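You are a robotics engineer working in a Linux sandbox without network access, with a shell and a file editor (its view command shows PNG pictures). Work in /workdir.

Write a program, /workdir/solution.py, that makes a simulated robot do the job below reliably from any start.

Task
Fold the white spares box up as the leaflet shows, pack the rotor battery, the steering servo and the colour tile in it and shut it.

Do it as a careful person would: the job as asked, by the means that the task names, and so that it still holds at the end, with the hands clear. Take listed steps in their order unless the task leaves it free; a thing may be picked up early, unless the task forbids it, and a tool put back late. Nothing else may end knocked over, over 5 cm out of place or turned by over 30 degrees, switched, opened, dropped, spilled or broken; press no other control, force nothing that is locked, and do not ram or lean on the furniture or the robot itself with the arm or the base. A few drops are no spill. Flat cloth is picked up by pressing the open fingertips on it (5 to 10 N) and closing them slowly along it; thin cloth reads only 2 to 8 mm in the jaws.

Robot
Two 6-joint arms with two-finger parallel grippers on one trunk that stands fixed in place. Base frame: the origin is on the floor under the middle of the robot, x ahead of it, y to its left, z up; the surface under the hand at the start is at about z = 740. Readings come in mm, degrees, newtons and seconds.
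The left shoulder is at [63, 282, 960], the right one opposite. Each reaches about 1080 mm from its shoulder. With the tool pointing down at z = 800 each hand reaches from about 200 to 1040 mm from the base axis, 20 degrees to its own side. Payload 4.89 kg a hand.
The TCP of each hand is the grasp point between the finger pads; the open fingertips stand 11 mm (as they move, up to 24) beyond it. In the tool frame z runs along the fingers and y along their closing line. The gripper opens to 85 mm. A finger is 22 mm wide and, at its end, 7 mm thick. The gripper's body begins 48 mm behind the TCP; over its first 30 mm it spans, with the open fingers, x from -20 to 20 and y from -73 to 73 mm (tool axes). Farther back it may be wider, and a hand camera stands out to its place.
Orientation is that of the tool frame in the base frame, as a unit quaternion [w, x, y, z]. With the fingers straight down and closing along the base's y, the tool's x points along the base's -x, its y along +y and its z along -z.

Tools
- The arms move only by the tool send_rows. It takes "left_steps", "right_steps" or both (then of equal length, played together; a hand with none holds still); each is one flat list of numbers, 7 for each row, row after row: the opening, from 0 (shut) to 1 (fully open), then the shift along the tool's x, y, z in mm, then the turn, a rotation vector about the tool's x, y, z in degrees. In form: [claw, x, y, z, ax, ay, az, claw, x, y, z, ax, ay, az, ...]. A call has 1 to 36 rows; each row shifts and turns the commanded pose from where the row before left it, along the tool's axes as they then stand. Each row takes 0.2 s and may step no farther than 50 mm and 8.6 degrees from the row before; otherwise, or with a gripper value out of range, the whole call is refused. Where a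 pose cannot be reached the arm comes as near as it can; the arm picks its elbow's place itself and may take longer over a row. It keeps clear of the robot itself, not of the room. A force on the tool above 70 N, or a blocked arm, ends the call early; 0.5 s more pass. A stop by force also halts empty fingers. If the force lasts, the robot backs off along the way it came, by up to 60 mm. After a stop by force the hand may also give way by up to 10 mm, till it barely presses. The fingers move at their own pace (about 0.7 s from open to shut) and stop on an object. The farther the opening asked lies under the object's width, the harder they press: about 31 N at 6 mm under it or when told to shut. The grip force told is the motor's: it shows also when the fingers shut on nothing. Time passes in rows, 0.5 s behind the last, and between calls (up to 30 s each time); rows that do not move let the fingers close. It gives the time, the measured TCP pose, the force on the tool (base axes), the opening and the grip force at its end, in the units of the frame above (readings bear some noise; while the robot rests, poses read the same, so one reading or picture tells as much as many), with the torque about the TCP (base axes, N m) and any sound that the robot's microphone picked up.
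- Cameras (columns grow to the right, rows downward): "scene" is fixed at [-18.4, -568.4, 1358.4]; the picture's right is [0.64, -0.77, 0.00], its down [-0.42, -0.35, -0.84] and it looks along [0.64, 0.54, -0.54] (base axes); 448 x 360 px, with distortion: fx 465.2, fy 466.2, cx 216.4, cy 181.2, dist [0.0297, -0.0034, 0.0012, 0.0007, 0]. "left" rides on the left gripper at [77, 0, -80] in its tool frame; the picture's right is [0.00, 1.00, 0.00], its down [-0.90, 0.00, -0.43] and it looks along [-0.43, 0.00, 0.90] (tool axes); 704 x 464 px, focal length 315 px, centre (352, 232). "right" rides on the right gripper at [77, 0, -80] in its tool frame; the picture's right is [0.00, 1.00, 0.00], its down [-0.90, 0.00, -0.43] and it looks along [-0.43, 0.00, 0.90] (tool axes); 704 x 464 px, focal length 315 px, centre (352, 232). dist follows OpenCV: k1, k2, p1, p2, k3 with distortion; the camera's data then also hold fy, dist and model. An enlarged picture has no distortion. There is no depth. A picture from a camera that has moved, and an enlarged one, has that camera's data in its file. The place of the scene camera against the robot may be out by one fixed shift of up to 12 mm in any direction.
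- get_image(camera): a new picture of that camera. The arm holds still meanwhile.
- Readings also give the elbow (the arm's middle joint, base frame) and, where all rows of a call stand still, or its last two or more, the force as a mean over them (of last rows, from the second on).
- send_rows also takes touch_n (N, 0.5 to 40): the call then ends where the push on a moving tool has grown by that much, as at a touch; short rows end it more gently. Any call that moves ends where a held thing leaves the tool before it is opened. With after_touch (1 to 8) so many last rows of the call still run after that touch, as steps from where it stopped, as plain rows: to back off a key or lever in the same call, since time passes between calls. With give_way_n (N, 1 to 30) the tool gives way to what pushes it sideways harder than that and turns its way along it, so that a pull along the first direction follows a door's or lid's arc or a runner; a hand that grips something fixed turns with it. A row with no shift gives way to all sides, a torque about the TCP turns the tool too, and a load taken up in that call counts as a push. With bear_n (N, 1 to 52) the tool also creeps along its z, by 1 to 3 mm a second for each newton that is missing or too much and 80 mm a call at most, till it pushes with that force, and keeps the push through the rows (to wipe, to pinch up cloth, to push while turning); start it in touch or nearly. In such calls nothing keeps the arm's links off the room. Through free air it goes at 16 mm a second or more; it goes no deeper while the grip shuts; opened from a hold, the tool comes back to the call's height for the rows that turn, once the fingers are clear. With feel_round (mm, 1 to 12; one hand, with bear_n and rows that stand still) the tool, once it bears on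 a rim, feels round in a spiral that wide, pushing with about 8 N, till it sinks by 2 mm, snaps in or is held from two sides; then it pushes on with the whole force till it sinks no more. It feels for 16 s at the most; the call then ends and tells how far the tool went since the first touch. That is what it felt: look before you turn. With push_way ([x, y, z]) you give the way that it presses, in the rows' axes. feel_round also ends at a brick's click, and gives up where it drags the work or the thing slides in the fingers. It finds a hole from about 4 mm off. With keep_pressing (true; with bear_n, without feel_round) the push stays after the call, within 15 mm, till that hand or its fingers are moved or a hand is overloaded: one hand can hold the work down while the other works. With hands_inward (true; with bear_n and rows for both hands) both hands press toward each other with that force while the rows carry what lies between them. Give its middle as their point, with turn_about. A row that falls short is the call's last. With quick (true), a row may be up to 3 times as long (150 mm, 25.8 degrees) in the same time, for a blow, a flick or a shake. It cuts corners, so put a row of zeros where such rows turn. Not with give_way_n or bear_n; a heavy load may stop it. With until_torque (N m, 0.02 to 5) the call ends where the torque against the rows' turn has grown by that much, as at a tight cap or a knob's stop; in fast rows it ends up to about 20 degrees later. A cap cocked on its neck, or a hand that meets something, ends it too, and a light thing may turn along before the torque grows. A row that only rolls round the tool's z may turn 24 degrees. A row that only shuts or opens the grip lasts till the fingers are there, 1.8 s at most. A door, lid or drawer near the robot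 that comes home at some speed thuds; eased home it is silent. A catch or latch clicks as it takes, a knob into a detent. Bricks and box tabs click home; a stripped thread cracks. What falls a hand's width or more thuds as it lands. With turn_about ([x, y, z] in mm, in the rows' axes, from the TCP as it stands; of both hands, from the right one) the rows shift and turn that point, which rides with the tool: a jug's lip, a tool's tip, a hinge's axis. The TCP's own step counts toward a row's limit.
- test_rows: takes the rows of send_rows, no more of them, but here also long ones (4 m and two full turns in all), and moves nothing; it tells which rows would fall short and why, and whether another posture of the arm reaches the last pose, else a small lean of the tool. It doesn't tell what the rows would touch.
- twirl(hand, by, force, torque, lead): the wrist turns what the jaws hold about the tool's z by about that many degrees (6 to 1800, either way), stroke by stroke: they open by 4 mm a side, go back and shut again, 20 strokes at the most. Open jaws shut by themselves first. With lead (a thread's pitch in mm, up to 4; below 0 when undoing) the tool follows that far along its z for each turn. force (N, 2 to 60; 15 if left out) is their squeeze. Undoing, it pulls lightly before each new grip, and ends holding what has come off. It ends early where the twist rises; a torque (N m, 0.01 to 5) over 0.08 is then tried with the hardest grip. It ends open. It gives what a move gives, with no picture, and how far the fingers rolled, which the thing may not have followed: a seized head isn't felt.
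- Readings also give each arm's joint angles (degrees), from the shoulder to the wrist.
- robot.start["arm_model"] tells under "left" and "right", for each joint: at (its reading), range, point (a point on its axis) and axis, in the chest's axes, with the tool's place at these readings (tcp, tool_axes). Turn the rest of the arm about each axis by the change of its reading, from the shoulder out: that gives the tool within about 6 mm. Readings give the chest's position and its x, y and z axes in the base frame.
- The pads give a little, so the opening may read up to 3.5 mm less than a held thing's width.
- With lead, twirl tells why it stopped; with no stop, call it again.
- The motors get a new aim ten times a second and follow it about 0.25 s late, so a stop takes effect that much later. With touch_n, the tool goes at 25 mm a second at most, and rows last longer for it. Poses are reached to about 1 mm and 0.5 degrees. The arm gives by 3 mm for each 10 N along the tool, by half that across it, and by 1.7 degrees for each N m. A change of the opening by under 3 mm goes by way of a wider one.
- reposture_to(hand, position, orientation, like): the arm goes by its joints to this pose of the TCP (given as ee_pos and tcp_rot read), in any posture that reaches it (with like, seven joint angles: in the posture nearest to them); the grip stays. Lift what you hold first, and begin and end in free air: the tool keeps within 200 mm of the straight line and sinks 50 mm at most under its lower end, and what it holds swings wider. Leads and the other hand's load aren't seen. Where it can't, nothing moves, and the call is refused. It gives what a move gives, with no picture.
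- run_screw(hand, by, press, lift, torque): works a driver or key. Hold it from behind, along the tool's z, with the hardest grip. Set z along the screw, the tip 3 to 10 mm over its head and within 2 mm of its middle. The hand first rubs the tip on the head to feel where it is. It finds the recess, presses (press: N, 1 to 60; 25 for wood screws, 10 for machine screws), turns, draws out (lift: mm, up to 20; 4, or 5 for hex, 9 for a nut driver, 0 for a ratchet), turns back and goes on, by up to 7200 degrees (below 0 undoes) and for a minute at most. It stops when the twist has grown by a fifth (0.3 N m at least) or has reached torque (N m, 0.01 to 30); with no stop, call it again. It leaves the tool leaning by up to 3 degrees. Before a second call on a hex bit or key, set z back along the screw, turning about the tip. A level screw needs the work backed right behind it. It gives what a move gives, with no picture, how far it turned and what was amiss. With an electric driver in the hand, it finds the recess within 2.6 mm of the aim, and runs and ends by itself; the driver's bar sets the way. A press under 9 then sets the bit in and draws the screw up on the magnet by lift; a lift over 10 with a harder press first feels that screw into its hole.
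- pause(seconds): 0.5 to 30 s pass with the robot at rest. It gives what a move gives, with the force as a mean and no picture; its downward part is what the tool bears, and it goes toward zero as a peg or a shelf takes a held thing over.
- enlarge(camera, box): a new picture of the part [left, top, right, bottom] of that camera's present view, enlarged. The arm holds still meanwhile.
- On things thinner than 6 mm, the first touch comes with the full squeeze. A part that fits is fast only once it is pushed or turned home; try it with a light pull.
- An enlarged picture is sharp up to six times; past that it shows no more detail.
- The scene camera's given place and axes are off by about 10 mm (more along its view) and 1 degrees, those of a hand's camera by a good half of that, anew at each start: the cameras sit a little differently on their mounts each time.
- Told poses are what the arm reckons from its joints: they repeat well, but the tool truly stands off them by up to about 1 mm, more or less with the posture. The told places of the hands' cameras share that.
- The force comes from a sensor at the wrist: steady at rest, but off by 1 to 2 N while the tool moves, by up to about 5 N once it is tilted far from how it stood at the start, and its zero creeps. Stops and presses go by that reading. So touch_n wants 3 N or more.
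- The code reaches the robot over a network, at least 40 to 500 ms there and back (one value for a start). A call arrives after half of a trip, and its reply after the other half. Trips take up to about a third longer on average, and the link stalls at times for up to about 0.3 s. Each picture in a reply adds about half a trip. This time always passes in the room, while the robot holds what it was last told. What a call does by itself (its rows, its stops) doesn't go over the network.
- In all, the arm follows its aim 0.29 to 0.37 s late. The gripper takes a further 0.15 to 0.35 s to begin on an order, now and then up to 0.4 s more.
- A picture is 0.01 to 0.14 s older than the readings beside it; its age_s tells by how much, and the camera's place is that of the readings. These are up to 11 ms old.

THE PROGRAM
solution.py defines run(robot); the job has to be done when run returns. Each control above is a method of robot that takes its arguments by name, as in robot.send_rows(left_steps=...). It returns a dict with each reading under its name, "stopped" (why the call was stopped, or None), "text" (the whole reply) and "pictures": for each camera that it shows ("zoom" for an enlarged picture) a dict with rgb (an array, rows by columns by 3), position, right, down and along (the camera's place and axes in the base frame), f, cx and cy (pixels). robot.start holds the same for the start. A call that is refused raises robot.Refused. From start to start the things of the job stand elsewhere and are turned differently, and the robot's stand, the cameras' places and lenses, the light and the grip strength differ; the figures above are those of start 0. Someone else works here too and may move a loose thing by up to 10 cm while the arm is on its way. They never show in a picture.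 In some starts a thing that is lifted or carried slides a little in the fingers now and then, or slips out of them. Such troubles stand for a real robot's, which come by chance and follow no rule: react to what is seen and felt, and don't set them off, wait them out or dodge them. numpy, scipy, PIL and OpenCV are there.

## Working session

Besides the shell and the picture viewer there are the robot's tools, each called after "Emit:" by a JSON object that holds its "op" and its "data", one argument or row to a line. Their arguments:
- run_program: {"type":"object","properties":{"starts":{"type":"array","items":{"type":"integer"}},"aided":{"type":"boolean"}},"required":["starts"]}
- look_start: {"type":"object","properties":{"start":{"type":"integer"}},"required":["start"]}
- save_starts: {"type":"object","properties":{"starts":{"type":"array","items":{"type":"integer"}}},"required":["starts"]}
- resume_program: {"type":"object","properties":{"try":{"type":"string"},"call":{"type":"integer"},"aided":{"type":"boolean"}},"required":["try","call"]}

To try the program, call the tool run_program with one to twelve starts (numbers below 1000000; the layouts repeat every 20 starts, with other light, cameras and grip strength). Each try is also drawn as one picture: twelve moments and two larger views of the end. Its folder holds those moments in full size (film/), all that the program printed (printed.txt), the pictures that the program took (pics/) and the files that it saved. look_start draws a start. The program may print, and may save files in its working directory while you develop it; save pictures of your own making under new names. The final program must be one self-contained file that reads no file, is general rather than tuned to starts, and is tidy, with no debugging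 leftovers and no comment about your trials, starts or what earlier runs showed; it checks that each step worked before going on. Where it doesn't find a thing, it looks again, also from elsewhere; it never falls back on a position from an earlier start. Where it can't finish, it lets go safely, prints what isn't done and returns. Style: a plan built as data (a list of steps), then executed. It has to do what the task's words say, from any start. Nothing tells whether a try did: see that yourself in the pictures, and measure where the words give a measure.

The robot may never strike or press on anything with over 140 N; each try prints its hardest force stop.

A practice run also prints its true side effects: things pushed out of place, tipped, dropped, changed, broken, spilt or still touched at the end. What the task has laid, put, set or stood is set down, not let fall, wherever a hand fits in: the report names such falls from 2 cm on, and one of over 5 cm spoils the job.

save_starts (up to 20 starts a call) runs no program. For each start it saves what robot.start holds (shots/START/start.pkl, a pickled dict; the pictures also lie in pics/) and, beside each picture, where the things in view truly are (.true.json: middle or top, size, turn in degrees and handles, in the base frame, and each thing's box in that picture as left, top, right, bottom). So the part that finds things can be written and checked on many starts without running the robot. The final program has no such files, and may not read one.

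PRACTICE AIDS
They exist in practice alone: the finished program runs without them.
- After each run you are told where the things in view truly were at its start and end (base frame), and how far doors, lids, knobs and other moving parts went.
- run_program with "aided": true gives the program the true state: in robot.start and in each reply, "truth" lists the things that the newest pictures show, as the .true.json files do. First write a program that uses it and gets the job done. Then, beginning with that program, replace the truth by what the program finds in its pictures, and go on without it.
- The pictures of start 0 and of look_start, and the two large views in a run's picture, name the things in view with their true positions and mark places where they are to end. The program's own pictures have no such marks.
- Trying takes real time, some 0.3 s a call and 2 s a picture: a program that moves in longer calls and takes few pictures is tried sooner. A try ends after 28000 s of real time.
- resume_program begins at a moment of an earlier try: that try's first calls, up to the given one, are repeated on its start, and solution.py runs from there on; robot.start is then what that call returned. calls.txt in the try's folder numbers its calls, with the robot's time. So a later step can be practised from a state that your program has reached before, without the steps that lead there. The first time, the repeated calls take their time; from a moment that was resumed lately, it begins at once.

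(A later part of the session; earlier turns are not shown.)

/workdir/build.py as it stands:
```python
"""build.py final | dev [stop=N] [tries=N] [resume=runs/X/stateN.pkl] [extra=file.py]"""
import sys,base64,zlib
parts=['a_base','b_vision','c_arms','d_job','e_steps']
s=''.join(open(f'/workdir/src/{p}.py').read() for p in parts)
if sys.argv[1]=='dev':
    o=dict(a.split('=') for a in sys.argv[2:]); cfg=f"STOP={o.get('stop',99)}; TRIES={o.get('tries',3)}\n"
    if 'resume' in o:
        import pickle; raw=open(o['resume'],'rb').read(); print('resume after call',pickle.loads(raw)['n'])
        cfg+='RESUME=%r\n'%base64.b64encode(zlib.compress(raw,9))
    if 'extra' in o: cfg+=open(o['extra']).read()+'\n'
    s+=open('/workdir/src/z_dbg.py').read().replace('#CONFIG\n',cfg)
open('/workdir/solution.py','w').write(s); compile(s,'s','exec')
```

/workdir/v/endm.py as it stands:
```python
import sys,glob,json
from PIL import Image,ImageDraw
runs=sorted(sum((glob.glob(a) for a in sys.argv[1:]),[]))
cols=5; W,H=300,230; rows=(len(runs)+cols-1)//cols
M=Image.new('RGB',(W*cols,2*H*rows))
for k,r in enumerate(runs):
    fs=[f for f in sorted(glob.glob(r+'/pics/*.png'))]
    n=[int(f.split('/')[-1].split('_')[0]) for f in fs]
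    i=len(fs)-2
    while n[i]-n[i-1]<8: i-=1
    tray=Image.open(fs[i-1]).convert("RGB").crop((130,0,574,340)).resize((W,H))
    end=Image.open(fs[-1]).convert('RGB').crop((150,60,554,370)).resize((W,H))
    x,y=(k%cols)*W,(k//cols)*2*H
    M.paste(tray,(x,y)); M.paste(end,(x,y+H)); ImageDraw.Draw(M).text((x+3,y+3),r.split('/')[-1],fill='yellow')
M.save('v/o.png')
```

Emit:
{"op": "run_program", "data": {
  "starts": [12],
  "aided": true
}}

```text
start 12: the program ran to its end; ended at 81 s after 43 calls; force stops 0; side effects: none; picture: runs/046_start12/film.png
truly, at the start (base frame, mm): white spares box middle [524.0, -39.0, 741.0], turned 173.0 degrees; rotor battery middle [501.0, 271.0, 750.0], turned -100.0 degrees; white spares box inside top [524.0, -41.0, 743.0], turned 173.0 degrees; steering servo middle [600.0, 249.0, 750.0], turned -78.0 degrees; colour tile middle [557.0, -448.0, 749.0], turned -58.0 degrees; white spares box left lid wing middle [610.0, -239.0, 741.0], turned to 0.0 degrees (shut 90.0, open 0.0); white spares box left back ear middle [631.0, -148.0, 741.0], turned to 0.0 degrees (shut 90.0, open 0.0); white spares box lid middle [501.0, -223.0, 741.0], turned to -0.0 degrees (shut 90.0, open 0.0); white spares box back wall middle [512.0, -134.0, 741.0], turned to -0.0 degrees (shut 90.0, open 0.0); white spares box lid flap middle [491.0, -308.0, 741.0], turned to 0.0 degrees (shut 90.0, open 0.0); white spares box left side middle [643.0, -54.0, 741.0], turned to 0.0 degrees (shut 90.0, open 0.0); white spares box right lid wing middle [392.0, -213.0, 741.0], turned to 0.0 degrees (shut 90.0, open 0.0); leaflet middle [857.0, -42.0, 873.0], turned -84.0 degrees; white spares box right back ear middle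 [393.0, -119.0, 741.0], turned to 0.0 degrees (shut 90.0, open 0.0); white spares box left front ear middle [655.0, 43.0, 741.0], turned to -0.0 degrees (shut 90.0, open 0.0); white spares box front wall middle [535.0, 55.0, 741.0], turned to -0.0 degrees (shut 90.0, open 0.0)
truly, at the end (base frame, mm): white spares box middle [440.0, -39.0, 742.0], turned 173.0 degrees; rotor battery middle [501.0, 271.0, 750.0], turned -100.0 degrees; white spares box inside top [440.0, -40.0, 743.0], turned 173.0 degrees; steering servo middle [600.0, 249.0, 750.0], turned -78.0 degrees; colour tile middle [557.0, -448.0, 749.0], turned -58.0 degrees; white spares box back wall middle [429.0, -133.0, 742.0], turned to -0.0 degrees (shut 90.0, open 0.0); white spares box lid middle [418.0, -223.0, 742.0], turned to 0.0 degrees (shut 90.0, open 0.0); white spares box right back ear middle [310.0, -118.0, 742.0], turned to 0.0 degrees (shut 90.0, open 0.0); white spares box right lid wing middle [309.0, -212.0, 742.0], turned to 0.2 degrees (shut 90.0, open 0.0); white spares box left back ear middle [548.0, -147.0, 742.0], turned to 0.0 degrees (shut 90.0, open 0.0); white spares box right side middle [321.0, -24.0, 742.0], turned to 0.0 degrees (shut 90.0, open 0.0); white spares box left lid wing middle [526.0, -239.0, 742.0], turned to 0.3 degrees (shut 90.0, open 0.0); white spares box left side middle [559.0, -53.0, 742.0], turned to 0.2 degrees (shut 90.0, open 0.0); white spares box lid flap middle [407.0, -307.0, 742.0], turned to 0.3 degrees (shut 90.0, open 0.0); white spares box front wall middle [452.0, 56.0, 742.0], turned to 0.0 degrees (shut 90.0, open 0.0); white spares box inner wall middle [458.0, 109.0, 742.0], turned to 0.3 degrees (shut 90.0, open 0.0)
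truly, parts that move: white spares box left lid wing turns from 90 (shut) to 0 (open) degrees: 0 at the start, 0 to 0.3 on the way, 0.3 at the end; white spares box left back ear turns from 90 (shut) to 0 (open) degrees: 0 at the start, 0 to 0 on the way, 0 at the end; white spares box lid turns from 90 (shut) to 0 (open) degrees: -0 at the start, -0 to -0 on the way, 0 at the end; white spares box back wall turns from 90 (shut) to 0 (open) degrees: -0 at the start, -0.1 to -0 on the way, -0 at the end; white spares box lid flap turns from 90 (shut) to 0 (open) degrees: 0 at the start, 0 to 0.3 on the way, 0.3 at the end; white spares box left side turns from 90 (shut) to 0 (open) degrees: 0 at the start, 0 to 0.2 on the way, 0.2 at the end; white spares box right lid wing turns from 90 (shut) to 0 (open) degrees: 0 at the start, 0 to 0.2 on the way, 0.2 at the end; white spares box right back ear turns from 90 (shut) to 0 (open) degrees: 0 at the start, 0 to 0 on the way, 0 at the end
gap 85.0
gap 8.448028962485097
gap 1.2122262645538857
END at step 2 {'RS': 0, 'LS': 0, 'RF': 0, 'LF': 0, 'RB': 0, 'LB': 0, 'FW': 0, 'WT': 0, 'IW': 0, 'BW': 0, 'LID': 0, 'FL': 0, 'RW': 0, 'LW': 0}
```

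```bash
cd /workdir; python3 build.py final; cmp solution.py v/fallback2.py && echo restored
```

```text
restored
```

Emit:
{"op": "run_program", "data": {
  "starts": [50120,61342,72565,83786,94907,105129,216350,327571,438795,549918]
}}

```text
start 50120: the program ran to its end; ended at 658 s after 323 calls; force stops 0; side effects: none; picture: runs/047_start50120/film.png
truly, at the start (base frame, mm): white spares box middle [482.0, 30.0, 741.0], turned -157.0 degrees; rotor battery middle [551.0, 303.0, 750.0], turned 151.0 degrees; white spares box inside top [483.0, 28.0, 743.0], turned -157.0 degrees; steering servo middle [646.0, 236.0, 750.0], turned -63.0 degrees; colour tile middle [600.0, -392.0, 749.0], turned -68.0 degrees; white spares box lid flap middle [588.0, -219.0, 741.0], turned to 0.0 degrees (shut 90.0, open 0.0); white spares box lid middle [555.0, -141.0, 741.0], turned to -0.0 degrees (shut 90.0, open 0.0); white spares box left lid wing middle [657.0, -100.0, 741.0], turned to 0.0 degrees (shut 90.0, open 0.0); white spares box right lid wing middle [455.0, -186.0, 741.0], turned to 0.0 degrees (shut 90.0, open 0.0); white spares box left front ear middle [554.0, 166.0, 741.0], turned to -0.0 degrees (shut 90.0, open 0.0); white spares box inner wall middle [424.0, 166.0, 741.0], turned to 0.0 degrees (shut 90.0, open 0.0); white spares box wall top middle [434.0, 142.0, 741.0], turned to -0.0 degrees (shut 90.0, open 0.0); white spares box back wall middle [520.0, -58.0, 741.0], turned to -0.0 degrees (shut 90.0, open 0.0); white spares box front wall middle [445.0, 117.0, 741.0], turned to -0.0 degrees (shut 90.0, open 0.0); white spares box left side middle [593.0, 77.0, 741.0], turned to 0.0 degrees (shut 90.0, open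 0.0); white spares box left back ear middle [630.0, -10.0, 741.0], turned to 0.0 degrees (shut 90.0, open 0.0)
truly, at the end (base frame, mm): white spares box middle [496.0, 36.0, 741.0], turned -173.0 degrees; white spares box wall top middle [488.0, 104.0, 789.0], turned to 86.3 degrees (shut 90.0, open 0.0); white spares box front wall middle [488.0, 107.0, 765.0], turned to 89.4 degrees (shut 90.0, open 0.0); white spares box right front ear middle [421.0, 96.0, 765.0], turned to 89.6 degrees (shut 90.0, open 0.0); white spares box inner wall middle [488.0, 100.0, 766.0], turned to 92.9 degrees (shut 90.0, open 0.0); white spares box lid flap middle [489.0, 93.0, 763.0], turned to 99.2 degrees (shut 90.0, open 0.0); white spares box lid middle [497.0, 31.0, 785.0], turned to 92.6 degrees (shut 90.0, open 0.0); white spares box back wall middle [505.0, -35.0, 765.0], turned to 90.5 degrees (shut 90.0, open 0.0); white spares box right side middle [401.0, 24.0, 765.0], turned to 89.9 degrees (shut 90.0, open 0.0); white spares box right lid wing middle [405.0, 22.0, 767.0], turned to 87.8 degrees (shut 90.0, open 0.0); white spares box left side middle [592.0, 48.0, 765.0], turned to 89.9 degrees (shut 90.0, open 0.0)
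truly, parts that move: white spares box lid flap turns from 90 (shut) to 0 (open) degrees: 0 at the start, 0 to 168.9 on the way, 99.2 at the end; white spares box lid turns from 90 (shut) to 0 (open) degrees: -0 at the start, -0.2 to 92.6 on the way, 92.6 at the end; white spares box left lid wing turns from 90 (shut) to 0 (open) degrees: 0 at the start, 0 to 93.6 on the way, 87.7 at the end; white spares box right lid wing turns from 90 (shut) to 0 (open) degrees: 0 at the start, 0 to 95.7 on the way, 87.8 at the end; white spares box left front ear turns from 90 (shut) to 0 (open) degrees: -0 at the start, -74 to 140 on the way, 89.6 at the end; white spares box inner wall turns from 90 (shut) to 0 (open) degrees: 0 at the start, 0 to 110 on the way, 92.9 at the end; white spares box wall top turns from 90 (shut) to 0 (open) degrees: -0 at the start, -0.1 to 91.8 on the way, 86.3 at the end; white spares box back wall turns from 90 (shut) to 0 (open) degrees: -0 at the start, -0.2 to 90.5 on the way, 90.5 at the end
done: find the blank and the spares
done: make room round the blank
done: fold the far side up
done: fold the near side up
done: fold the near back ear in
done: fold the far back ear in
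done: fold the far front ear in
done: fold the near front ear in
done: raise the front wall
done: roll the inner wall into its slots
done: fold the far wing up
done: fold the near wing up
done: fold the flap up
done: raise the back wall
done: pack the rotor battery
done: pack the steering servo
done: pack the colour tile
done: shut the lid with its wings and flap inside

start 61342: the program ran to its end; ended at 673 s after 328 calls; force stops 0; side effects: none; picture: runs/047_start61342/film.png
truly, at the start (base frame, mm): white spares box middle [527.0, 102.0, 741.0], turned 175.0 degrees; rotor battery middle [592.0, 320.0, 750.0], turned 177.0 degrees; white spares box inside top [527.0, 100.0, 743.0], turned 175.0 degrees; steering servo middle [625.0, 439.0, 750.0], turned 89.0 degrees; colour tile middle [619.0, -275.0, 749.0], turned 151.0 degrees; white spares box lid middle [510.0, -83.0, 741.0], turned to -0.0 degrees (shut 90.0, open 0.0); white spares box lid flap middle [502.0, -168.0, 741.0], turned to 0.0 degrees (shut 90.0, open 0.0); white spares box left lid wing middle [619.0, -96.0, 741.0], turned to 0.0 degrees (shut 90.0, open 0.0); white spares box back wall middle [518.0, 7.0, 741.0], turned to -0.0 degrees (shut 90.0, open 0.0); white spares box right lid wing middle [400.0, -76.0, 741.0], turned to 0.0 degrees (shut 90.0, open 0.0); white spares box left back ear middle [637.0, -4.0, 741.0], turned to 0.0 degrees (shut 90.0, open 0.0); white spares box inner wall middle [541.0, 250.0, 741.0], turned to 0.0 degrees (shut 90.0, open 0.0); white spares box wall top middle [538.0, 223.0, 741.0], turned to -0.0 degrees (shut 90.0, open 0.0); white spares box left front ear middle [655.0, 188.0, 741.0], turned to -0.0 degrees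 (shut 90.0, open 0.0); white spares box right back ear middle [399.0, 18.0, 741.0], turned to 0.0 degrees (shut 90.0, open 0.0); white spares box front wall middle [536.0, 197.0, 741.0], turned to -0.0 degrees (shut 90.0, open 0.0)
truly, at the end (base frame, mm): white spares box inside top [555.0, 82.0, 743.0], turned 175.0 degrees; white spares box wall top middle [561.0, 152.0, 789.0], turned to 84.5 degrees (shut 90.0, open 0.0); white spares box front wall middle [562.0, 155.0, 765.0], turned to 89.4 degrees (shut 90.0, open 0.0); white spares box inner wall middle [561.0, 148.0, 766.0], turned to 94.6 degrees (shut 90.0, open 0.0); white spares box lid flap middle [560.0, 141.0, 763.0], turned to 98.9 degrees (shut 90.0, open 0.0); white spares box lid middle [554.0, 79.0, 785.0], turned to 92.6 degrees (shut 90.0, open 0.0); white spares box back wall middle [548.0, 13.0, 765.0], turned to 90.5 degrees (shut 90.0, open 0.0); white spares box right side middle [459.0, 93.0, 765.0], turned to 90.0 degrees (shut 90.0, open 0.0); white spares box right lid wing middle [462.0, 90.0, 767.0], turned to 87.8 degrees (shut 90.0, open 0.0); white spares box left lid wing middle [647.0, 72.0, 767.0], turned to 87.8 degrees (shut 90.0, open 0.0); white spares box left side middle [651.0, 75.0, 765.0], turned to 90.0 degrees (shut 90.0, open 0.0)
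truly, parts that move: white spares box lid turns from 90 (shut) to 0 (open) degrees: -0 at the start, -0.3 to 92.6 on the way, 92.6 at the end; white spares box lid flap turns from 90 (shut) to 0 (open) degrees: 0 at the start, 0 to 168.5 on the way, 98.9 at the end; white spares box left lid wing turns from 90 (shut) to 0 (open) degrees: 0 at the start, 0 to 93.7 on the way, 87.8 at the end; white spares box back wall turns from 90 (shut) to 0 (open) degrees: -0 at the start, -0.2 to 90.5 on the way, 90.5 at the end; white spares box right lid wing turns from 90 (shut) to 0 (open) degrees: 0 at the start, 0 to 93.6 on the way, 87.8 at the end; white spares box left back ear turns from 90 (shut) to 0 (open) degrees: 0 at the start, -74 to 154.1 on the way, 90 at the end; white spares box inner wall turns from 90 (shut) to 0 (open) degrees: 0 at the start, 0 to 110.8 on the way, 94.6 at the end; white spares box wall top turns from 90 (shut) to 0 (open) degrees: -0 at the start, -0 to 92.7 on the way, 84.5 at the end
done: find the blank and the spares
done: make room round the blank
done: fold the far side up
done: fold the near side up
done: fold the near back ear in
done: fold the far back ear in
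done: fold the far front ear in
done: fold the near front ear in
done: raise the front wall
done: roll the inner wall into its slots
done: fold the far wing up
done: fold the near wing up
done: fold the flap up
done: raise the back wall
done: pack the rotor battery
done: pack the steering servo
done: pack the colour tile
done: shut the lid with its wings and flap inside

start 72565: the program ran to its end; ended at 758 s after 349 calls; force stops 0; side effects: none; picture: runs/047_start72565/film.png
truly, at the start (base frame, mm): white spares box middle [575.0, -45.0, 741.0], turned -150.0 degrees; rotor battery middle [598.0, 272.0, 750.0], turned -163.0 degrees; white spares box inside top [576.0, -47.0, 743.0], turned -150.0 degrees; steering servo middle [689.0, 199.0, 750.0], turned -88.0 degrees; colour tile middle [747.0, -416.0, 749.0], turned -82.0 degrees; white spares box left front ear middle [631.0, 99.0, 741.0], turned to -0.0 degrees (shut 90.0, open 0.0); white spares box right lid wing middle [574.0, -263.0, 741.0], turned to 0.0 degrees (shut 90.0, open 0.0); white spares box lid middle [668.0, -206.0, 741.0], turned to -0.0 degrees (shut 90.0, open 0.0); white spares box right back ear middle [519.0, -187.0, 741.0], turned to 0.0 degrees (shut 90.0, open 0.0); white spares box back wall middle [623.0, -128.0, 741.0], turned to -0.0 degrees (shut 90.0, open 0.0); white spares box lid flap middle [710.0, -280.0, 741.0], turned to 0.0 degrees (shut 90.0, open 0.0); white spares box inner wall middle [501.0, 83.0, 741.0], turned to 0.0 degrees (shut 90.0, open 0.0); white spares box wall top middle [514.0, 61.0, 741.0], turned to -0.0 degrees (shut 90.0, open 0.0); white spares box front wall middle [528.0, 37.0, 741.0], turned to -0.0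 degrees (shut 90.0, open 0.0); white spares box left lid wing middle [764.0, -154.0, 741.0], turned to 0.0 degrees (shut 90.0, open 0.0); white spares box left side middle [680.0, 15.0, 741.0], turned to 0.0 degrees (shut 90.0, open 0.0)
truly, at the end (base frame, mm): white spares box middle [599.0, -26.0, 741.0], turned -173.0 degrees; white spares box inside top [599.0, -28.0, 743.0], turned -173.0 degrees; white spares box wall top middle [591.0, 42.0, 789.0], turned to 88.8 degrees (shut 90.0, open 0.0); white spares box front wall middle [590.0, 45.0, 765.0], turned to 89.4 degrees (shut 90.0, open 0.0); white spares box right front ear middle [524.0, 33.0, 765.0], turned to 89.6 degrees (shut 90.0, open 0.0); white spares box inner wall middle [591.0, 38.0, 766.0], turned to 90.4 degrees (shut 90.0, open 0.0); white spares box lid flap middle [592.0, 31.0, 763.0], turned to 99.3 degrees (shut 90.0, open 0.0); white spares box lid middle [600.0, -31.0, 785.0], turned to 92.6 degrees (shut 90.0, open 0.0); white spares box back wall middle [608.0, -97.0, 765.0], turned to 90.5 degrees (shut 90.0, open 0.0); white spares box right back ear middle [538.0, -103.0, 765.0], turned to 90.0 degrees (shut 90.0, open 0.0); white spares box right side middle [503.0, -38.0, 765.0], turned to 89.9 degrees (shut 90.0, open 0.0); white spares box right lid wing middle [508.0, -40.0, 767.0], turned to 87.7 degrees (shut 90.0, open 0.0); white spares box left side middle [695.0, -14.0, 765.0], turned to 89.9 degrees (shut 90.0, open 0.0)
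truly, parts that move: white spares box left front ear turns from 90 (shut) to 0 (open) degrees: -0 at the start, -73.5 to 140.5 on the way, 89.6 at the end; white spares box right lid wing turns from 90 (shut) to 0 (open) degrees: 0 at the start, 0 to 94.4 on the way, 87.7 at the end; white spares box lid turns from 90 (shut) to 0 (open) degrees: -0 at the start, -0.3 to 92.6 on the way, 92.6 at the end; white spares box right back ear turns from 90 (shut) to 0 (open) degrees: 0 at the start, -75.8 to 151.7 on the way, 90 at the end; white spares box back wall turns from 90 (shut) to 0 (open) degrees: -0 at the start, -0.2 to 90.5 on the way, 90.5 at the end; white spares box lid flap turns from 90 (shut) to 0 (open) degrees: 0 at the start, 0 to 168.8 on the way, 99.3 at the end; white spares box inner wall turns from 90 (shut) to 0 (open) degrees: 0 at the start, 0 to 109.5 on the way, 90.4 at the end; white spares box wall top turns from 90 (shut) to 0 (open) degrees: -0 at the start, -0.1 to 96.2 on the way, 88.8 at the end
done: find the blank and the spares
done: make room round the blank
done: fold the far side up
fold the near side up: it stands at only 25.0 degrees
done: fold the near side up
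done: fold the near back ear in
done: fold the far back ear in
done: fold the far front ear in
done: fold the near front ear in
done: raise the front wall
done: roll the inner wall into its slots
done: fold the far wing up
done: fold the near wing up
done: fold the flap up
done: raise the back wall
done: pack the rotor battery
done: pack the steering servo
done: pack the colour tile
done: shut the lid with its wings and flap inside

start 83786: the program ran to its end; ended at 707 s after 362 calls; force stops 0; side effects: none; picture: runs/047_start83786/film.png
truly, at the start (base frame, mm): white spares box middle [518.0, 137.0, 741.0], turned -169.0 degrees; rotor battery middle [488.0, 381.0, 750.0], turned 100.0 degrees; white spares box inside top [518.0, 135.0, 743.0], turned -169.0 degrees; steering servo middle [558.0, 410.0, 750.0], turned 92.0 degrees; colour tile middle [530.0, -231.0, 749.0], turned 61.0 degrees; white spares box inner wall middle [490.0, 283.0, 741.0], turned to 0.0 degrees (shut 90.0, open 0.0); white spares box wall top middle [495.0, 257.0, 741.0], turned to -0.0 degrees (shut 90.0, open 0.0); white spares box front wall middle [500.0, 231.0, 741.0], turned to -0.0 degrees (shut 90.0, open 0.0); white spares box lid middle [553.0, -45.0, 741.0], turned to -0.0 degrees (shut 90.0, open 0.0); white spares box lid flap middle [569.0, -129.0, 741.0], turned to 0.0 degrees (shut 90.0, open 0.0); white spares box right front ear middle [382.0, 210.0, 741.0], turned to -0.0 degrees (shut 90.0, open 0.0); white spares box back wall middle [536.0, 44.0, 741.0], turned to -0.0 degrees (shut 90.0, open 0.0); white spares box left lid wing middle [661.0, -27.0, 741.0], turned to 0.0 degrees (shut 90.0, open 0.0); white spares box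 right lid wing middle [445.0, -68.0, 741.0], turned to 0.0 degrees (shut 90.0, open 0.0); white spares box left front ear middle [618.0, 255.0, 741.0], turned to -0.0 degrees (shut 90.0, open 0.0); white spares box left back ear middle [653.0, 67.0, 741.0], turned to 0.0 degrees (shut 90.0, open 0.0)
truly, at the end (base frame, mm): white spares box inside top [514.0, 126.0, 743.0], turned 178.0 degrees; white spares box wall top middle [517.0, 197.0, 789.0], turned to 87.3 degrees (shut 90.0, open 0.0); white spares box front wall middle [517.0, 200.0, 765.0], turned to 89.4 degrees (shut 90.0, open 0.0); white spares box inner wall middle [517.0, 193.0, 766.0], turned to 91.8 degrees (shut 90.0, open 0.0); white spares box lid flap middle [516.0, 186.0, 763.0], turned to 99.0 degrees (shut 90.0, open 0.0); white spares box lid middle [514.0, 123.0, 785.0], turned to 92.6 degrees (shut 90.0, open 0.0); white spares box back wall middle [511.0, 57.0, 765.0], turned to 90.5 degrees (shut 90.0, open 0.0); white spares box right side middle [417.0, 132.0, 765.0], turned to 89.9 degrees (shut 90.0, open 0.0); white spares box right lid wing middle [421.0, 129.0, 767.0], turned to 87.7 degrees (shut 90.0, open 0.0); white spares box left lid wing middle [606.0, 122.0, 767.0], turned to 87.8 degrees (shut 90.0, open 0.0); white spares box left side middle [610.0, 124.0, 765.0], turned to 90.0 degrees (shut 90.0, open 0.0)
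truly, parts that move: white spares box inner wall turns from 90 (shut) to 0 (open) degrees: 0 at the start, 0 to 110.4 on the way, 91.8 at the end; white spares box wall top turns from 90 (shut) to 0 (open) degrees: -0 at the start, -0.1 to 91.6 on the way, 87.3 at the end; white spares box front wall turns from 90 (shut) to 0 (open) degrees: -0 at the start, -0 to 90.4 on the way, 89.4 at the end; white spares box lid turns from 90 (shut) to 0 (open) degrees: -0 at the start, -0.2 to 92.6 on the way, 92.6 at the end; white spares box lid flap turns from 90 (shut) to 0 (open) degrees: 0 at the start, 0 to 168.6 on the way, 99 at the end; white spares box right front ear turns from 90 (shut) to 0 (open) degrees: -0 at the start, -75 to 139.9 on the way, 89.6 at the end; white spares box back wall turns from 90 (shut) to 0 (open) degrees: -0 at the start, -0.2 to 90.5 on the way, 90.5 at the end; white spares box left lid wing turns from 90 (shut) to 0 (open) degrees: 0 at the start, 0 to 95.9 on the way, 87.8 at the end
done: find the blank and the spares
done: make room round the blank
done: fold the far side up
done: fold the near side up
done: fold the near back ear in
done: fold the far back ear in
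done: fold the far front ear in
done: fold the near front ear in
done: raise the front wall
done: roll the inner wall into its slots
done: fold the far wing up
done: fold the near wing up
done: fold the flap up
done: raise the back wall
done: pack the rotor battery
done: pack the steering servo
done: pack the colour tile
done: shut the lid with its wings and flap inside

start 94907: the program ran to its end; ended at 612 s after 308 calls; force stops 0; side effects: none; picture: runs/047_start94907/film.png
truly, at the start (base frame, mm): white spares box middle [409.0, 69.0, 741.0], turned 175.0 degrees; rotor battery middle [368.0, 332.0, 750.0], turned -84.0 degrees; white spares box inside top [408.0, 67.0, 743.0], turned 175.0 degrees; steering servo middle [511.0, 281.0, 750.0], turned -111.0 degrees; colour tile middle [443.0, -335.0, 749.0], turned 31.0 degrees; white spares box left lid wing middle [500.0, -128.0, 741.0], turned to 0.0 degrees (shut 90.0, open 0.0); white spares box left back ear middle [519.0, -36.0, 741.0], turned to 0.0 degrees (shut 90.0, open 0.0); white spares box inner wall middle [422.0, 217.0, 741.0], turned to 0.0 degrees (shut 90.0, open 0.0); white spares box wall top middle [420.0, 191.0, 741.0], turned to -0.0 degrees (shut 90.0, open 0.0); white spares box left front ear middle [537.0, 155.0, 741.0], turned to -0.0 degrees (shut 90.0, open 0.0); white spares box front wall middle [417.0, 164.0, 741.0], turned to -0.0 degrees (shut 90.0, open 0.0); white spares box lid middle [391.0, -115.0, 741.0], turned to 0.0 degrees (shut 90.0, open 0.0); white spares box lid flap middle [383.0, -200.0, 741.0], turned to 0.0 degrees (shut 90.0, open 0.0); white spares box back wall middle [400.0, -26.0, 741.0], turned to -0.0 degrees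 (shut 90.0, open 0.0); white spares box left side middle [528.0, 58.0, 741.0], turned to 0.0 degrees (shut 90.0, open 0.0); white spares box right front ear middle [298.0, 177.0, 741.0], turned to -0.0 degrees (shut 90.0, open 0.0)
truly, at the end (base frame, mm): white spares box inside top [414.0, 69.0, 743.0], turned 175.0 degrees; white spares box wall top middle [419.0, 139.0, 789.0], turned to 90.4 degrees (shut 90.0, open 0.0); white spares box front wall middle [419.0, 143.0, 765.0], turned to 89.4 degrees (shut 90.0, open 0.0); white spares box inner wall middle [419.0, 135.0, 765.0], turned to 88.7 degrees (shut 90.0, open 0.0); white spares box lid flap middle [418.0, 128.0, 763.0], turned to 99.1 degrees (shut 90.0, open 0.0); white spares box lid middle [413.0, 66.0, 785.0], turned to 92.6 degrees (shut 90.0, open 0.0); white spares box back wall middle [408.0, 0.0, 765.0], turned to 90.5 degrees (shut 90.0, open 0.0); white spares box right side middle [318.0, 79.0, 765.0], turned to 90.2 degrees (shut 90.0, open 0.0); white spares box right lid wing middle [321.0, 76.0, 767.0], turned to 87.8 degrees (shut 90.0, open 0.0); white spares box left lid wing middle [506.0, 61.0, 767.0], turned to 87.8 degrees (shut 90.0, open 0.0); white spares box left side middle [510.0, 63.0, 765.0], turned to 90.1 degrees (shut 90.0, open 0.0)
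truly, parts that move: white spares box left lid wing turns from 90 (shut) to 0 (open) degrees: 0 at the start, 0 to 92.9 on the way, 87.8 at the end; white spares box left back ear turns from 90 (shut) to 0 (open) degrees: 0 at the start, -74.2 to 154.4 on the way, 90 at the end; white spares box inner wall turns from 90 (shut) to 0 (open) degrees: 0 at the start, -0.8 to 108.2 on the way, 88.7 at the end; white spares box wall top turns from 90 (shut) to 0 (open) degrees: -0 at the start, -0 to 98.6 on the way, 90.4 at the end; white spares box left front ear turns from 90 (shut) to 0 (open) degrees: -0 at the start, -74.3 to 140 on the way, 89.6 at the end; white spares box front wall turns from 90 (shut) to 0 (open) degrees: -0 at the start, -0 to 91.2 on the way, 89.4 at the end; white spares box lid turns from 90 (shut) to 0 (open) degrees: 0 at the start, -0.3 to 92.6 on the way, 92.6 at the end; white spares box lid flap turns from 90 (shut) to 0 (open) degrees: 0 at the start, 0 to 168.8 on the way, 99.1 at the end
done: find the blank and the spares
done: make room round the blank
done: fold the far side up
done: fold the near side up
done: fold the near back ear in
done: fold the far back ear in
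done: fold the far front ear in
done: fold the near front ear in
done: raise the front wall
done: roll the inner wall into its slots
done: fold the far wing up
done: fold the near wing up
done: fold the flap up
done: raise the back wall
done: pack the rotor battery
done: pack the steering servo
pack the colour tile: the colour tile has been moved
done: pack the colour tile
done: shut the lid with its wings and flap inside

start 105129: the program ran to its end; ended at 728 s after 347 calls; force stops 0; side effects: none; picture: runs/047_start105129/film.png
truly, at the start (base frame, mm): white spares box middle [592.0, 107.0, 741.0], turned -179.0 degrees; rotor battery middle [573.0, 336.0, 750.0], turned -60.0 degrees; white spares box inside top [592.0, 105.0, 743.0], turned -179.0 degrees; steering servo middle [485.0, 327.0, 750.0], turned 16.0 degrees; colour tile middle [651.0, -235.0, 749.0], turned -21.0 degrees; white spares box lid middle [594.0, -79.0, 741.0], turned to -0.0 degrees (shut 90.0, open 0.0); white spares box inner wall middle [591.0, 255.0, 741.0], turned to 0.0 degrees (shut 90.0, open 0.0); white spares box lid flap middle [595.0, -164.0, 741.0], turned to 0.0 degrees (shut 90.0, open 0.0); white spares box wall top middle [591.0, 229.0, 741.0], turned to -0.0 degrees (shut 90.0, open 0.0); white spares box left lid wing middle [704.0, -81.0, 741.0], turned to 0.0 degrees (shut 90.0, open 0.0); white spares box back wall middle [593.0, 11.0, 741.0], turned to -0.0 degrees (shut 90.0, open 0.0); white spares box right lid wing middle [484.0, -83.0, 741.0], turned to 0.0 degrees (shut 90.0, open 0.0); white spares box front wall middle [591.0, 202.0, 741.0], turned to -0.0 degrees (shut 90.0, open 0.0); leaflet middle [856.0, -56.0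, 873.0], turned -104.0 degrees; white spares box left back ear middle [713.0, 13.0, 741.0], turned to 0.0 degrees (shut 90.0, open 0.0); white spares box right front ear middle [471.0, 203.0, 741.0], turned to -0.0 degrees (shut 90.0, open 0.0)
truly, at the end (base frame, mm): white spares box inside top [565.0, 78.0, 743.0], turned 175.0 degrees; white spares box wall top middle [571.0, 148.0, 789.0], turned to 88.6 degrees (shut 90.0, open 0.0); white spares box front wall middle [571.0, 151.0, 765.0], turned to 89.4 degrees (shut 90.0, open 0.0); white spares box inner wall middle [570.0, 144.0, 766.0], turned to 90.5 degrees (shut 90.0, open 0.0); white spares box lid flap middle [570.0, 137.0, 763.0], turned to 98.3 degrees (shut 90.0, open 0.0); white spares box lid middle [565.0, 75.0, 785.0], turned to 92.5 degrees (shut 90.0, open 0.0); white spares box back wall middle [560.0, 8.0, 765.0], turned to 90.5 degrees (shut 90.0, open 0.0); white spares box right side middle [469.0, 87.0, 765.0], turned to 90.0 degrees (shut 90.0, open 0.0); white spares box right lid wing middle [473.0, 84.0, 767.0], turned to 87.8 degrees (shut 90.0, open 0.0); white spares box left side middle [662.0, 72.0, 765.0], turned to 90.0 degrees (shut 90.0, open 0.0)
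truly, parts that move: white spares box lid turns from 90 (shut) to 0 (open) degrees: -0 at the start, -0.2 to 92.5 on the way, 92.5 at the end; white spares box inner wall turns from 90 (shut) to 0 (open) degrees: 0 at the start, 0 to 109.7 on the way, 90.5 at the end; white spares box lid flap turns from 90 (shut) to 0 (open) degrees: 0 at the start, 0 to 167.4 on the way, 98.3 at the end; white spares box wall top turns from 90 (shut) to 0 (open) degrees: -0 at the start, -0.1 to 97 on the way, 88.6 at the end; white spares box left lid wing turns from 90 (shut) to 0 (open) degrees: 0 at the start, 0 to 94.4 on the way, 87.8 at the end; white spares box back wall turns from 90 (shut) to 0 (open) degrees: -0 at the start, -0.2 to 90.5 on the way, 90.5 at the end; white spares box right lid wing turns from 90 (shut) to 0 (open) degrees: 0 at the start, 0 to 92.4 on the way, 87.8 at the end; white spares box front wall turns from 90 (shut) to 0 (open) degrees: -0 at the start, -0 to 90.2 on the way, 89.4 at the end
done: find the blank and the spares
done: make room round the blank
done: fold the far side up
done: fold the near side up
done: fold the near back ear in
done: fold the far back ear in
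done: fold the far front ear in
done: fold the near front ear in
done: raise the front wall
done: roll the inner wall into its slots
done: fold the far wing up
done: fold the near wing up
done: fold the flap up
done: raise the back wall
done: pack the rotor battery
done: pack the steering servo
done: pack the colour tile
done: shut the lid with its wings and flap inside

start 216350: the program ran to its end; ended at 631 s after 309 calls; force stops 0; side effects: none; picture: runs/047_start216350/film.png
truly, at the start (base frame, mm): white spares box middle [551.0, 3.0, 741.0], turned 154.0 degrees; rotor battery middle [552.0, 288.0, 750.0], turned 156.0 degrees; white spares box inside top [551.0, 2.0, 743.0], turned 154.0 degrees; steering servo middle [677.0, 375.0, 750.0], turned -45.0 degrees; colour tile middle [618.0, -369.0, 749.0], turned 157.0 degrees; white spares box left back ear middle [618.0, -134.0, 741.0], turned to 0.0 degrees (shut 90.0, open 0.0); white spares box left lid wing middle [567.0, -214.0, 741.0], turned to 0.0 degrees (shut 90.0, open 0.0); white spares box right front ear middle [486.0, 144.0, 741.0], turned to -0.0 degrees (shut 90.0, open 0.0); white spares box inner wall middle [617.0, 137.0, 741.0], turned to -0.0 degrees (shut 90.0, open 0.0); white spares box left side middle [659.0, -49.0, 741.0], turned to 0.0 degrees (shut 90.0, open 0.0); white spares box wall top middle [605.0, 113.0, 741.0], turned to -0.0 degrees (shut 90.0, open 0.0); white spares box back wall middle [510.0, -82.0, 741.0], turned to -0.0 degrees (shut 90.0, open 0.0); white spares box lid middle [470.0, -163.0, 741.0], turned to -0.0 degrees (shut 90.0, open 0.0); white spares box front wall middle [593.0, 89.0, 741.0], turned to -0.0 degrees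 (shut 90.0, open 0.0); white spares box right side middle [444.0, 56.0, 741.0], turned to 0.0 degrees (shut 90.0, open 0.0); white spares box lid flap middle [432.0, -240.0, 741.0], turned to 0.0 degrees (shut 90.0, open 0.0)
truly, at the end (base frame, mm): white spares box inside top [562.0, 7.0, 743.0], turned 171.0 degrees; white spares box wall top middle [573.0, 77.0, 789.0], turned to 89.4 degrees (shut 90.0, open 0.0); white spares box front wall middle [574.0, 80.0, 765.0], turned to 89.4 degrees (shut 90.0, open 0.0); white spares box lid flap middle [571.0, 66.0, 763.0], turned to 98.8 degrees (shut 90.0, open 0.0); white spares box lid middle [562.0, 5.0, 785.0], turned to 92.6 degrees (shut 90.0, open 0.0); white spares box back wall middle [552.0, -61.0, 765.0], turned to 90.5 degrees (shut 90.0, open 0.0); white spares box right side middle [467.0, 24.0, 765.0], turned to 90.0 degrees (shut 90.0, open 0.0); white spares box right lid wing middle [471.0, 21.0, 767.0], turned to 87.8 degrees (shut 90.0, open 0.0); white spares box left lid wing middle [654.0, -7.0, 767.0], turned to 87.8 degrees (shut 90.0, open 0.0); white spares box left side middle [658.0, -5.0, 765.0], turned to 90.0 degrees (shut 90.0, open 0.0)
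truly, parts that move: white spares box left back ear turns from 90 (shut) to 0 (open) degrees: 0 at the start, -74.7 to 154 on the way, 90 at the end; white spares box left lid wing turns from 90 (shut) to 0 (open) degrees: 0 at the start, 0 to 94.6 on the way, 87.8 at the end; white spares box right front ear turns from 90 (shut) to 0 (open) degrees: -0 at the start, -76 to 139.2 on the way, 89.6 at the end; white spares box inner wall turns from 90 (shut) to 0 (open) degrees: -0 at the start, -0 to 109.8 on the way, 89.8 at the end; white spares box left side turns from 90 (shut) to 0 (open) degrees: 0 at the start, 0 to 159.7 on the way, 90 at the end; white spares box wall top turns from 90 (shut) to 0 (open) degrees: -0 at the start, -0.1 to 97.4 on the way, 89.4 at the end; white spares box back wall turns from 90 (shut) to 0 (open) degrees: -0 at the start, -0.2 to 90.5 on the way, 90.5 at the end; white spares box lid turns from 90 (shut) to 0 (open) degrees: -0 at the start, -0.2 to 92.6 on the way, 92.6 at the end
done: find the blank and the spares
done: make room round the blank
done: fold the far side up
done: fold the near side up
done: fold the near back ear in
done: fold the far back ear in
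done: fold the far front ear in
done: fold the near front ear in
done: raise the front wall
done: roll the inner wall into its slots
done: fold the far wing up
done: fold the near wing up
done: fold the flap up
done: raise the back wall
done: pack the rotor battery
done: pack the steering servo
done: pack the colour tile
done: shut the lid with its wings and flap inside

start 327571: the program ran to its end; ended at 709 s after 331 calls; force stops 0; side effects: none; picture: runs/047_start327571/film.png
truly, at the start (base frame, mm): white spares box middle [495.0, -23.0, 741.0], turned 178.0 degrees; rotor battery middle [382.0, 274.0, 750.0], turned 32.0 degrees; white spares box inside top [495.0, -25.0, 743.0], turned 178.0 degrees; steering servo middle [511.0, 219.0, 750.0], turned 159.0 degrees; colour tile middle [406.0, -376.0, 749.0], turned 19.0 degrees; white spares box lid middle [490.0, -208.0, 741.0], turned to -0.0 degrees (shut 90.0, open 0.0); white spares box left lid wing middle [600.0, -214.0, 741.0], turned to 0.0 degrees (shut 90.0, open 0.0); white spares box back wall middle [492.0, -119.0, 741.0], turned to -0.0 degrees (shut 90.0, open 0.0); white spares box left back ear middle [612.0, -121.0, 741.0], turned to 0.0 degrees (shut 90.0, open 0.0); white spares box lid flap middle [488.0, -294.0, 741.0], turned to 0.0 degrees (shut 90.0, open 0.0); white spares box right lid wing middle [380.0, -209.0, 741.0], turned to 0.0 degrees (shut 90.0, open 0.0); white spares box right back ear middle [372.0, -115.0, 741.0], turned to 0.0 degrees (shut 90.0, open 0.0); white spares box left side middle [615.0, -26.0, 741.0], turned to 0.0 degrees (shut 90.0, open 0.0); white spares box inner wall middle [499.0, 125.0, 741.0], turned to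 0.0 degrees (shut 90.0, open 0.0); white spares box wall top middle [498.0, 99.0, 741.0], turned to -0.0 degrees (shut 90.0, open 0.0); white spares box left front ear middle [617.0, 71.0, 741.0], turned to -0.0 degrees (shut 90.0, open 0.0)
truly, at the end (base frame, mm): white spares box middle [460.0, -13.0, 741.0], turned 180.0 degrees; white spares box inside top [460.0, -15.0, 743.0], turned 180.0 degrees; white spares box wall top middle [460.0, 55.0, 788.0], turned to 91.1 degrees (shut 90.0, open 0.0); white spares box front wall middle [460.0, 59.0, 765.0], turned to 89.4 degrees (shut 90.0, open 0.0); white spares box inner wall middle [460.0, 52.0, 765.0], turned to 88.0 degrees (shut 90.0, open 0.0); white spares box lid flap middle [460.0, 44.0, 763.0], turned to 99.4 degrees (shut 90.0, open 0.0); white spares box lid middle [460.0, -18.0, 785.0], turned to 92.6 degrees (shut 90.0, open 0.0); white spares box back wall middle [460.0, -84.0, 765.0], turned to 90.5 degrees (shut 90.0, open 0.0); white spares box right side middle [364.0, -12.0, 765.0], turned to 90.4 degrees (shut 90.0, open 0.0); white spares box right lid wing middle [367.0, -15.0, 767.0], turned to 87.8 degrees (shut 90.0, open 0.0); white spares box left lid wing middle [553.0, -16.0, 767.0], turned to 87.8 degrees (shut 90.0, open 0.0); white spares box left side middle [556.0, -14.0, 765.0], turned to 90.3 degrees (shut 90.0, open 0.0)
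truly, parts that move: white spares box lid turns from 90 (shut) to 0 (open) degrees: -0 at the start, -0.4 to 92.6 on the way, 92.6 at the end; white spares box left lid wing turns from 90 (shut) to 0 (open) degrees: 0 at the start, 0 to 93.5 on the way, 87.8 at the end; white spares box back wall turns from 90 (shut) to 0 (open) degrees: -0 at the start, -0.2 to 90.5 on the way, 90.5 at the end; white spares box left back ear turns from 90 (shut) to 0 (open) degrees: 0 at the start, -73.9 to 153.6 on the way, 90 at the end; white spares box lid flap turns from 90 (shut) to 0 (open) degrees: 0 at the start, 0 to 169 on the way, 99.4 at the end; white spares box right lid wing turns from 90 (shut) to 0 (open) degrees: 0 at the start, 0 to 94.3 on the way, 87.8 at the end; white spares box right back ear turns from 90 (shut) to 0 (open) degrees: 0 at the start, -77 to 152.5 on the way, 90 at the end; white spares box left side turns from 90 (shut) to 0 (open) degrees: 0 at the start, 0 to 159.4 on the way, 90.3 at the end
done: find the blank and the spares
done: make room round the blank
done: fold the far side up
done: fold the near side up
done: fold the near back ear in
done: fold the far back ear in
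done: fold the far front ear in
done: fold the near front ear in
done: raise the front wall
done: roll the inner wall into its slots
done: fold the far wing up
done: fold the near wing up
done: fold the flap up
done: raise the back wall
pack the rotor battery: the rotor battery has been moved
done: pack the rotor battery
done: pack the steering servo
done: pack the colour tile
done: shut the lid with its wings and flap inside

start 438795: the program ran to its end; ended at 715 s after 316 calls; force stops 0; side effects: none; picture: runs/047_start438795/film.png
truly, at the start (base frame, mm): white spares box middle [415.0, 31.0, 741.0], turned 174.0 degrees; rotor battery middle [379.0, 334.0, 750.0], turned -129.0 degrees; white spares box inside top [415.0, 30.0, 743.0], turned 174.0 degrees; steering servo middle [662.0, 206.0, 750.0], turned -60.0 degrees; colour tile middle [382.0, -350.0, 749.0], turned 79.0 degrees; leaflet middle [741.0, -91.0, 873.0], turned -91.0 degrees; white spares box left lid wing middle [505.0, -167.0, 741.0], turned to 0.0 degrees (shut 90.0, open 0.0); white spares box left back ear middle [525.0, -75.0, 741.0], turned to 0.0 degrees (shut 90.0, open 0.0); white spares box lid middle [396.0, -153.0, 741.0], turned to -0.0 degrees (shut 90.0, open 0.0); white spares box back wall middle [405.0, -63.0, 741.0], turned to -0.0 degrees (shut 90.0, open 0.0); white spares box lid flap middle [387.0, -238.0, 741.0], turned to 0.0 degrees (shut 90.0, open 0.0); white spares box left side middle [535.0, 19.0, 741.0], turned to 0.0 degrees (shut 90.0, open 0.0); white spares box left front ear middle [544.0, 116.0, 741.0], turned to -0.0 degrees (shut 90.0, open 0.0); white spares box right lid wing middle [286.0, -145.0, 741.0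], turned to 0.0 degrees (shut 90.0, open 0.0); white spares box right back ear middle [286.0, -50.0, 741.0], turned to 0.0 degrees (shut 90.0, open 0.0); white spares box inner wall middle [430.0, 179.0, 741.0], turned to 0.0 degrees (shut 90.0, open 0.0)
truly, at the end (base frame, mm): white spares box inside top [457.0, 32.0, 743.0], turned 174.0 degrees; white spares box wall top middle [464.0, 102.0, 789.0], turned to 84.2 degrees (shut 90.0, open 0.0); white spares box front wall middle [464.0, 105.0, 765.0], turned to 89.4 degrees (shut 90.0, open 0.0); white spares box inner wall middle [464.0, 98.0, 766.0], turned to 94.9 degrees (shut 90.0, open 0.0); white spares box lid flap middle [463.0, 91.0, 763.0], turned to 99.1 degrees (shut 90.0, open 0.0); white spares box lid middle [457.0, 29.0, 785.0], turned to 92.6 degrees (shut 90.0, open 0.0); white spares box back wall middle [450.0, -37.0, 765.0], turned to 90.5 degrees (shut 90.0, open 0.0); white spares box right side middle [361.0, 43.0, 765.0], turned to 90.0 degrees (shut 90.0, open 0.0); white spares box right lid wing middle [365.0, 40.0, 767.0], turned to 87.7 degrees (shut 90.0, open 0.0); white spares box left lid wing middle [549.0, 22.0, 767.0], turned to 87.8 degrees (shut 90.0, open 0.0); white spares box left side middle [553.0, 24.0, 765.0], turned to 90.0 degrees (shut 90.0, open 0.0)
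truly, parts that move: white spares box left lid wing turns from 90 (shut) to 0 (open) degrees: 0 at the start, 0 to 95.4 on the way, 87.8 at the end; white spares box left back ear turns from 90 (shut) to 0 (open) degrees: 0 at the start, -74.3 to 153.4 on the way, 90 at the end; white spares box lid turns from 90 (shut) to 0 (open) degrees: -0 at the start, -0.4 to 92.6 on the way, 92.6 at the end; white spares box back wall turns from 90 (shut) to 0 (open) degrees: -0 at the start, -0.2 to 90.5 on the way, 90.5 at the end; white spares box lid flap turns from 90 (shut) to 0 (open) degrees: 0 at the start, 0 to 168.3 on the way, 99.1 at the end; white spares box left side turns from 90 (shut) to 0 (open) degrees: 0 at the start, 0 to 159.5 on the way, 90 at the end; white spares box left front ear turns from 90 (shut) to 0 (open) degrees: -0 at the start, -74.3 to 139.4 on the way, 89.6 at the end; white spares box right lid wing turns from 90 (shut) to 0 (open) degrees: 0 at the start, 0 to 92.9 on the way, 87.7 at the end
done: find the blank and the spares
done: make room round the blank
done: fold the far side up
done: fold the near side up
done: fold the near back ear in
done: fold the far back ear in
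done: fold the far front ear in
done: fold the near front ear in
done: raise the front wall
done: roll the inner wall into its slots
done: fold the far wing up
done: fold the near wing up
done: fold the flap up
done: raise the back wall
done: pack the rotor battery
done: pack the steering servo
done: pack the colour tile
done: shut the lid with its wings and flap inside

start 549918: the program ran to its end; ended at 736 s after 329 calls; force stops 0; side effects: none; picture: runs/047_start549918/film.png
truly, at the start (base frame, mm): white spares box middle [421.0, 99.0, 741.0], turned 177.0 degrees; rotor battery middle [482.0, 369.0, 750.0], turned -104.0 degrees; white spares box inside top [421.0, 98.0, 743.0], turned 177.0 degrees; steering servo middle [342.0, 353.0, 750.0], turned 63.0 degrees; colour tile middle [544.0, -278.0, 749.0], turned -29.0 degrees; white spares box left lid wing middle [520.0, -94.0, 741.0], turned to 0.0 degrees (shut 90.0, open 0.0); white spares box left back ear middle [535.0, -2.0, 741.0], turned to 0.0 degrees (shut 90.0, open 0.0); white spares box lid middle [411.0, -86.0, 741.0], turned to -0.0 degrees (shut 90.0, open 0.0); white spares box lid flap middle [406.0, -171.0, 741.0], turned to 0.0 degrees (shut 90.0, open 0.0); white spares box back wall middle [416.0, 4.0, 741.0], turned to -0.0 degrees (shut 90.0, open 0.0); white spares box left side middle [541.0, 93.0, 741.0], turned to 0.0 degrees (shut 90.0, open 0.0); leaflet middle [804.0, 92.0, 873.0], turned -101.0 degrees; white spares box right lid wing middle [301.0, -83.0, 741.0], turned to 0.0 degrees (shut 90.0, open 0.0); white spares box right back ear middle [296.0, 11.0, 741.0], turned to 0.0 degrees (shut 90.0, open 0.0); white spares box left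 front ear middle [546.0, 190.0, 741.0], turned to -0.0 degrees (shut 90.0, open 0.0); white spares box inner wall middle [428.0, 248.0, 741.0], turned to 0.0 degrees (shut 90.0, open 0.0)
truly, at the end (base frame, mm): white spares box middle [455.0, 92.0, 741.0], turned 177.0 degrees; white spares box inside top [455.0, 90.0, 743.0], turned 177.0 degrees; white spares box wall top middle [458.0, 160.0, 789.0], turned to 86.8 degrees (shut 90.0, open 0.0); white spares box front wall middle [458.0, 163.0, 765.0], turned to 89.4 degrees (shut 90.0, open 0.0); white spares box right front ear middle [391.0, 163.0, 765.0], turned to 89.6 degrees (shut 90.0, open 0.0); white spares box inner wall middle [458.0, 156.0, 766.0], turned to 92.3 degrees (shut 90.0, open 0.0); white spares box lid flap middle [458.0, 149.0, 763.0], turned to 99.3 degrees (shut 90.0, open 0.0); white spares box lid middle [455.0, 87.0, 785.0], turned to 92.6 degrees (shut 90.0, open 0.0); white spares box back wall middle [452.0, 20.0, 765.0], turned to 90.5 degrees (shut 90.0, open 0.0); white spares box right side middle [359.0, 96.0, 765.0], turned to 90.0 degrees (shut 90.0, open 0.0); white spares box right lid wing middle [362.0, 93.0, 767.0], turned to 87.8 degrees (shut 90.0, open 0.0); white spares box left lid wing middle [548.0, 85.0, 767.0], turned to 87.8 degrees (shut 90.0, open 0.0); white spares box left side middle [552.0, 87.0, 765.0], turned to 90.0 degrees (shut 90.0, open 0.0)
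truly, parts that move: white spares box left lid wing turns from 90 (shut) to 0 (open) degrees: 0 at the start, 0 to 93.8 on the way, 87.8 at the end; white spares box left back ear turns from 90 (shut) to 0 (open) degrees: 0 at the start, -74.8 to 153.3 on the way, 90 at the end; white spares box lid turns from 90 (shut) to 0 (open) degrees: -0 at the start, -0.4 to 92.6 on the way, 92.6 at the end; white spares box lid flap turns from 90 (shut) to 0 (open) degrees: 0 at the start, 0 to 168.8 on the way, 99.3 at the end; white spares box back wall turns from 90 (shut) to 0 (open) degrees: -0 at the start, -0.2 to 90.5 on the way, 90.5 at the end; white spares box left side turns from 90 (shut) to 0 (open) degrees: 0 at the start, 0 to 159.7 on the way, 90 at the end; white spares box right lid wing turns from 90 (shut) to 0 (open) degrees: 0 at the start, 0 to 93.7 on the way, 87.8 at the end; white spares box right back ear turns from 90 (shut) to 0 (open) degrees: 0 at the start, -74.9 to 154.2 on the way, 90 at the end
done: find the blank and the spares
done: make room round the blank
done: fold the far side up
done: fold the near side up
done: fold the near back ear in
done: fold the far back ear in
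done: fold the far front ear in
done: fold the near front ear in
done: raise the front wall
done: roll the inner wall into its slots
done: fold the far wing up
done: fold the near wing up
done: fold the flap up
done: raise the back wall
pack the rotor battery: the fingers missed the rotor battery
done: pack the rotor battery
done: pack the steering servo
done: pack the colour tile
done: shut the lid with its wings and flap inside
```

```bash
cd /workdir; python3 v/endm.py 'runs/047_*'; python3 -c "
from PIL import Image
a=Image.open('v/o.png'); a.resize((1200,736)).save('v/o47.png')"; ls runs/047_start72565/pics/*.png | xargs -n1 basename | head -24 | tr '\n' ' '; sed -n 30,110p runs/047_start72565/calls.txt | awk '{printf "%s:%s:%s ",$1,$2,substr($4,1,1)}'
```

```text
000_left.png 000_right.png 000_scene.png 001_scene.png 005_left.png 007_left.png 010_left.png 012_left.png 016_right.png 019_right.png 022_right.png 024_right.png 041_right.png 056_right.png 059_right.png 066_right.png 083_right.png 086_right.png 103_right.png 109_right.png 116_right.png 133_right.png 135_right.png 142_right.png 30:65.7:s 31:65.9:g 32:68.4:s 33:70.4:s 34:72.1:s 35:74.2:s 36:76.2:s 37:77.8:s 38:79.8:s 39:82.8:s 40:84.4:s 41:86.7:s 42:88.5:s 43:88.7:g 44:90.5:s 45:90.7:g 46:94.3:s 47:97.2:s 48:99.2:s 49:100.8:s 50:101.8:s 51:102.1:g 52:105.7:s 53:107.6:s 54:109.5:s 55:111.0:s 56:112.0:s 57:113.0:s 58:116.6:s 59:118.9:s 60:125.1:s 61:130.8:p 62:136.0:s 63:137.6:s 64:137.8:g 65:139.9:s 66:140.1:g 67:143.5:s 68:145.3:s 69:147.2:s 70:148.7:s 71:149.7:s 72:150.9:s 73:154.5:s 74:156.7:s 75:162.9:s 76:168.7:p 77:172.9:s 78:174.8:s 79:175.0:g 80:176.3:s 81:178.0:s 82:181.0:s 83:182.8:s 84:183.1:g 85:186.8:s 86:189.6:s 87:191.8:s 88:193.5:s 89:195.3:s 90:195.6:g 91:198.6:s 92:200.3:s 93:202.3:s 94:203.7:s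 95:204.8:s 96:205.8:s 97:206.8:s 98:210.4:s 99:212.6:s 100:218.8:s 101:224.5:p 102:228.8:s 103:230.6:s 104:230.8:g 105:232.0:s 106:232.3:g 107:234.6:s 108:239.7:s 109:243.4:p 110:246.6:s xargs: basename: terminated by signal 13
```

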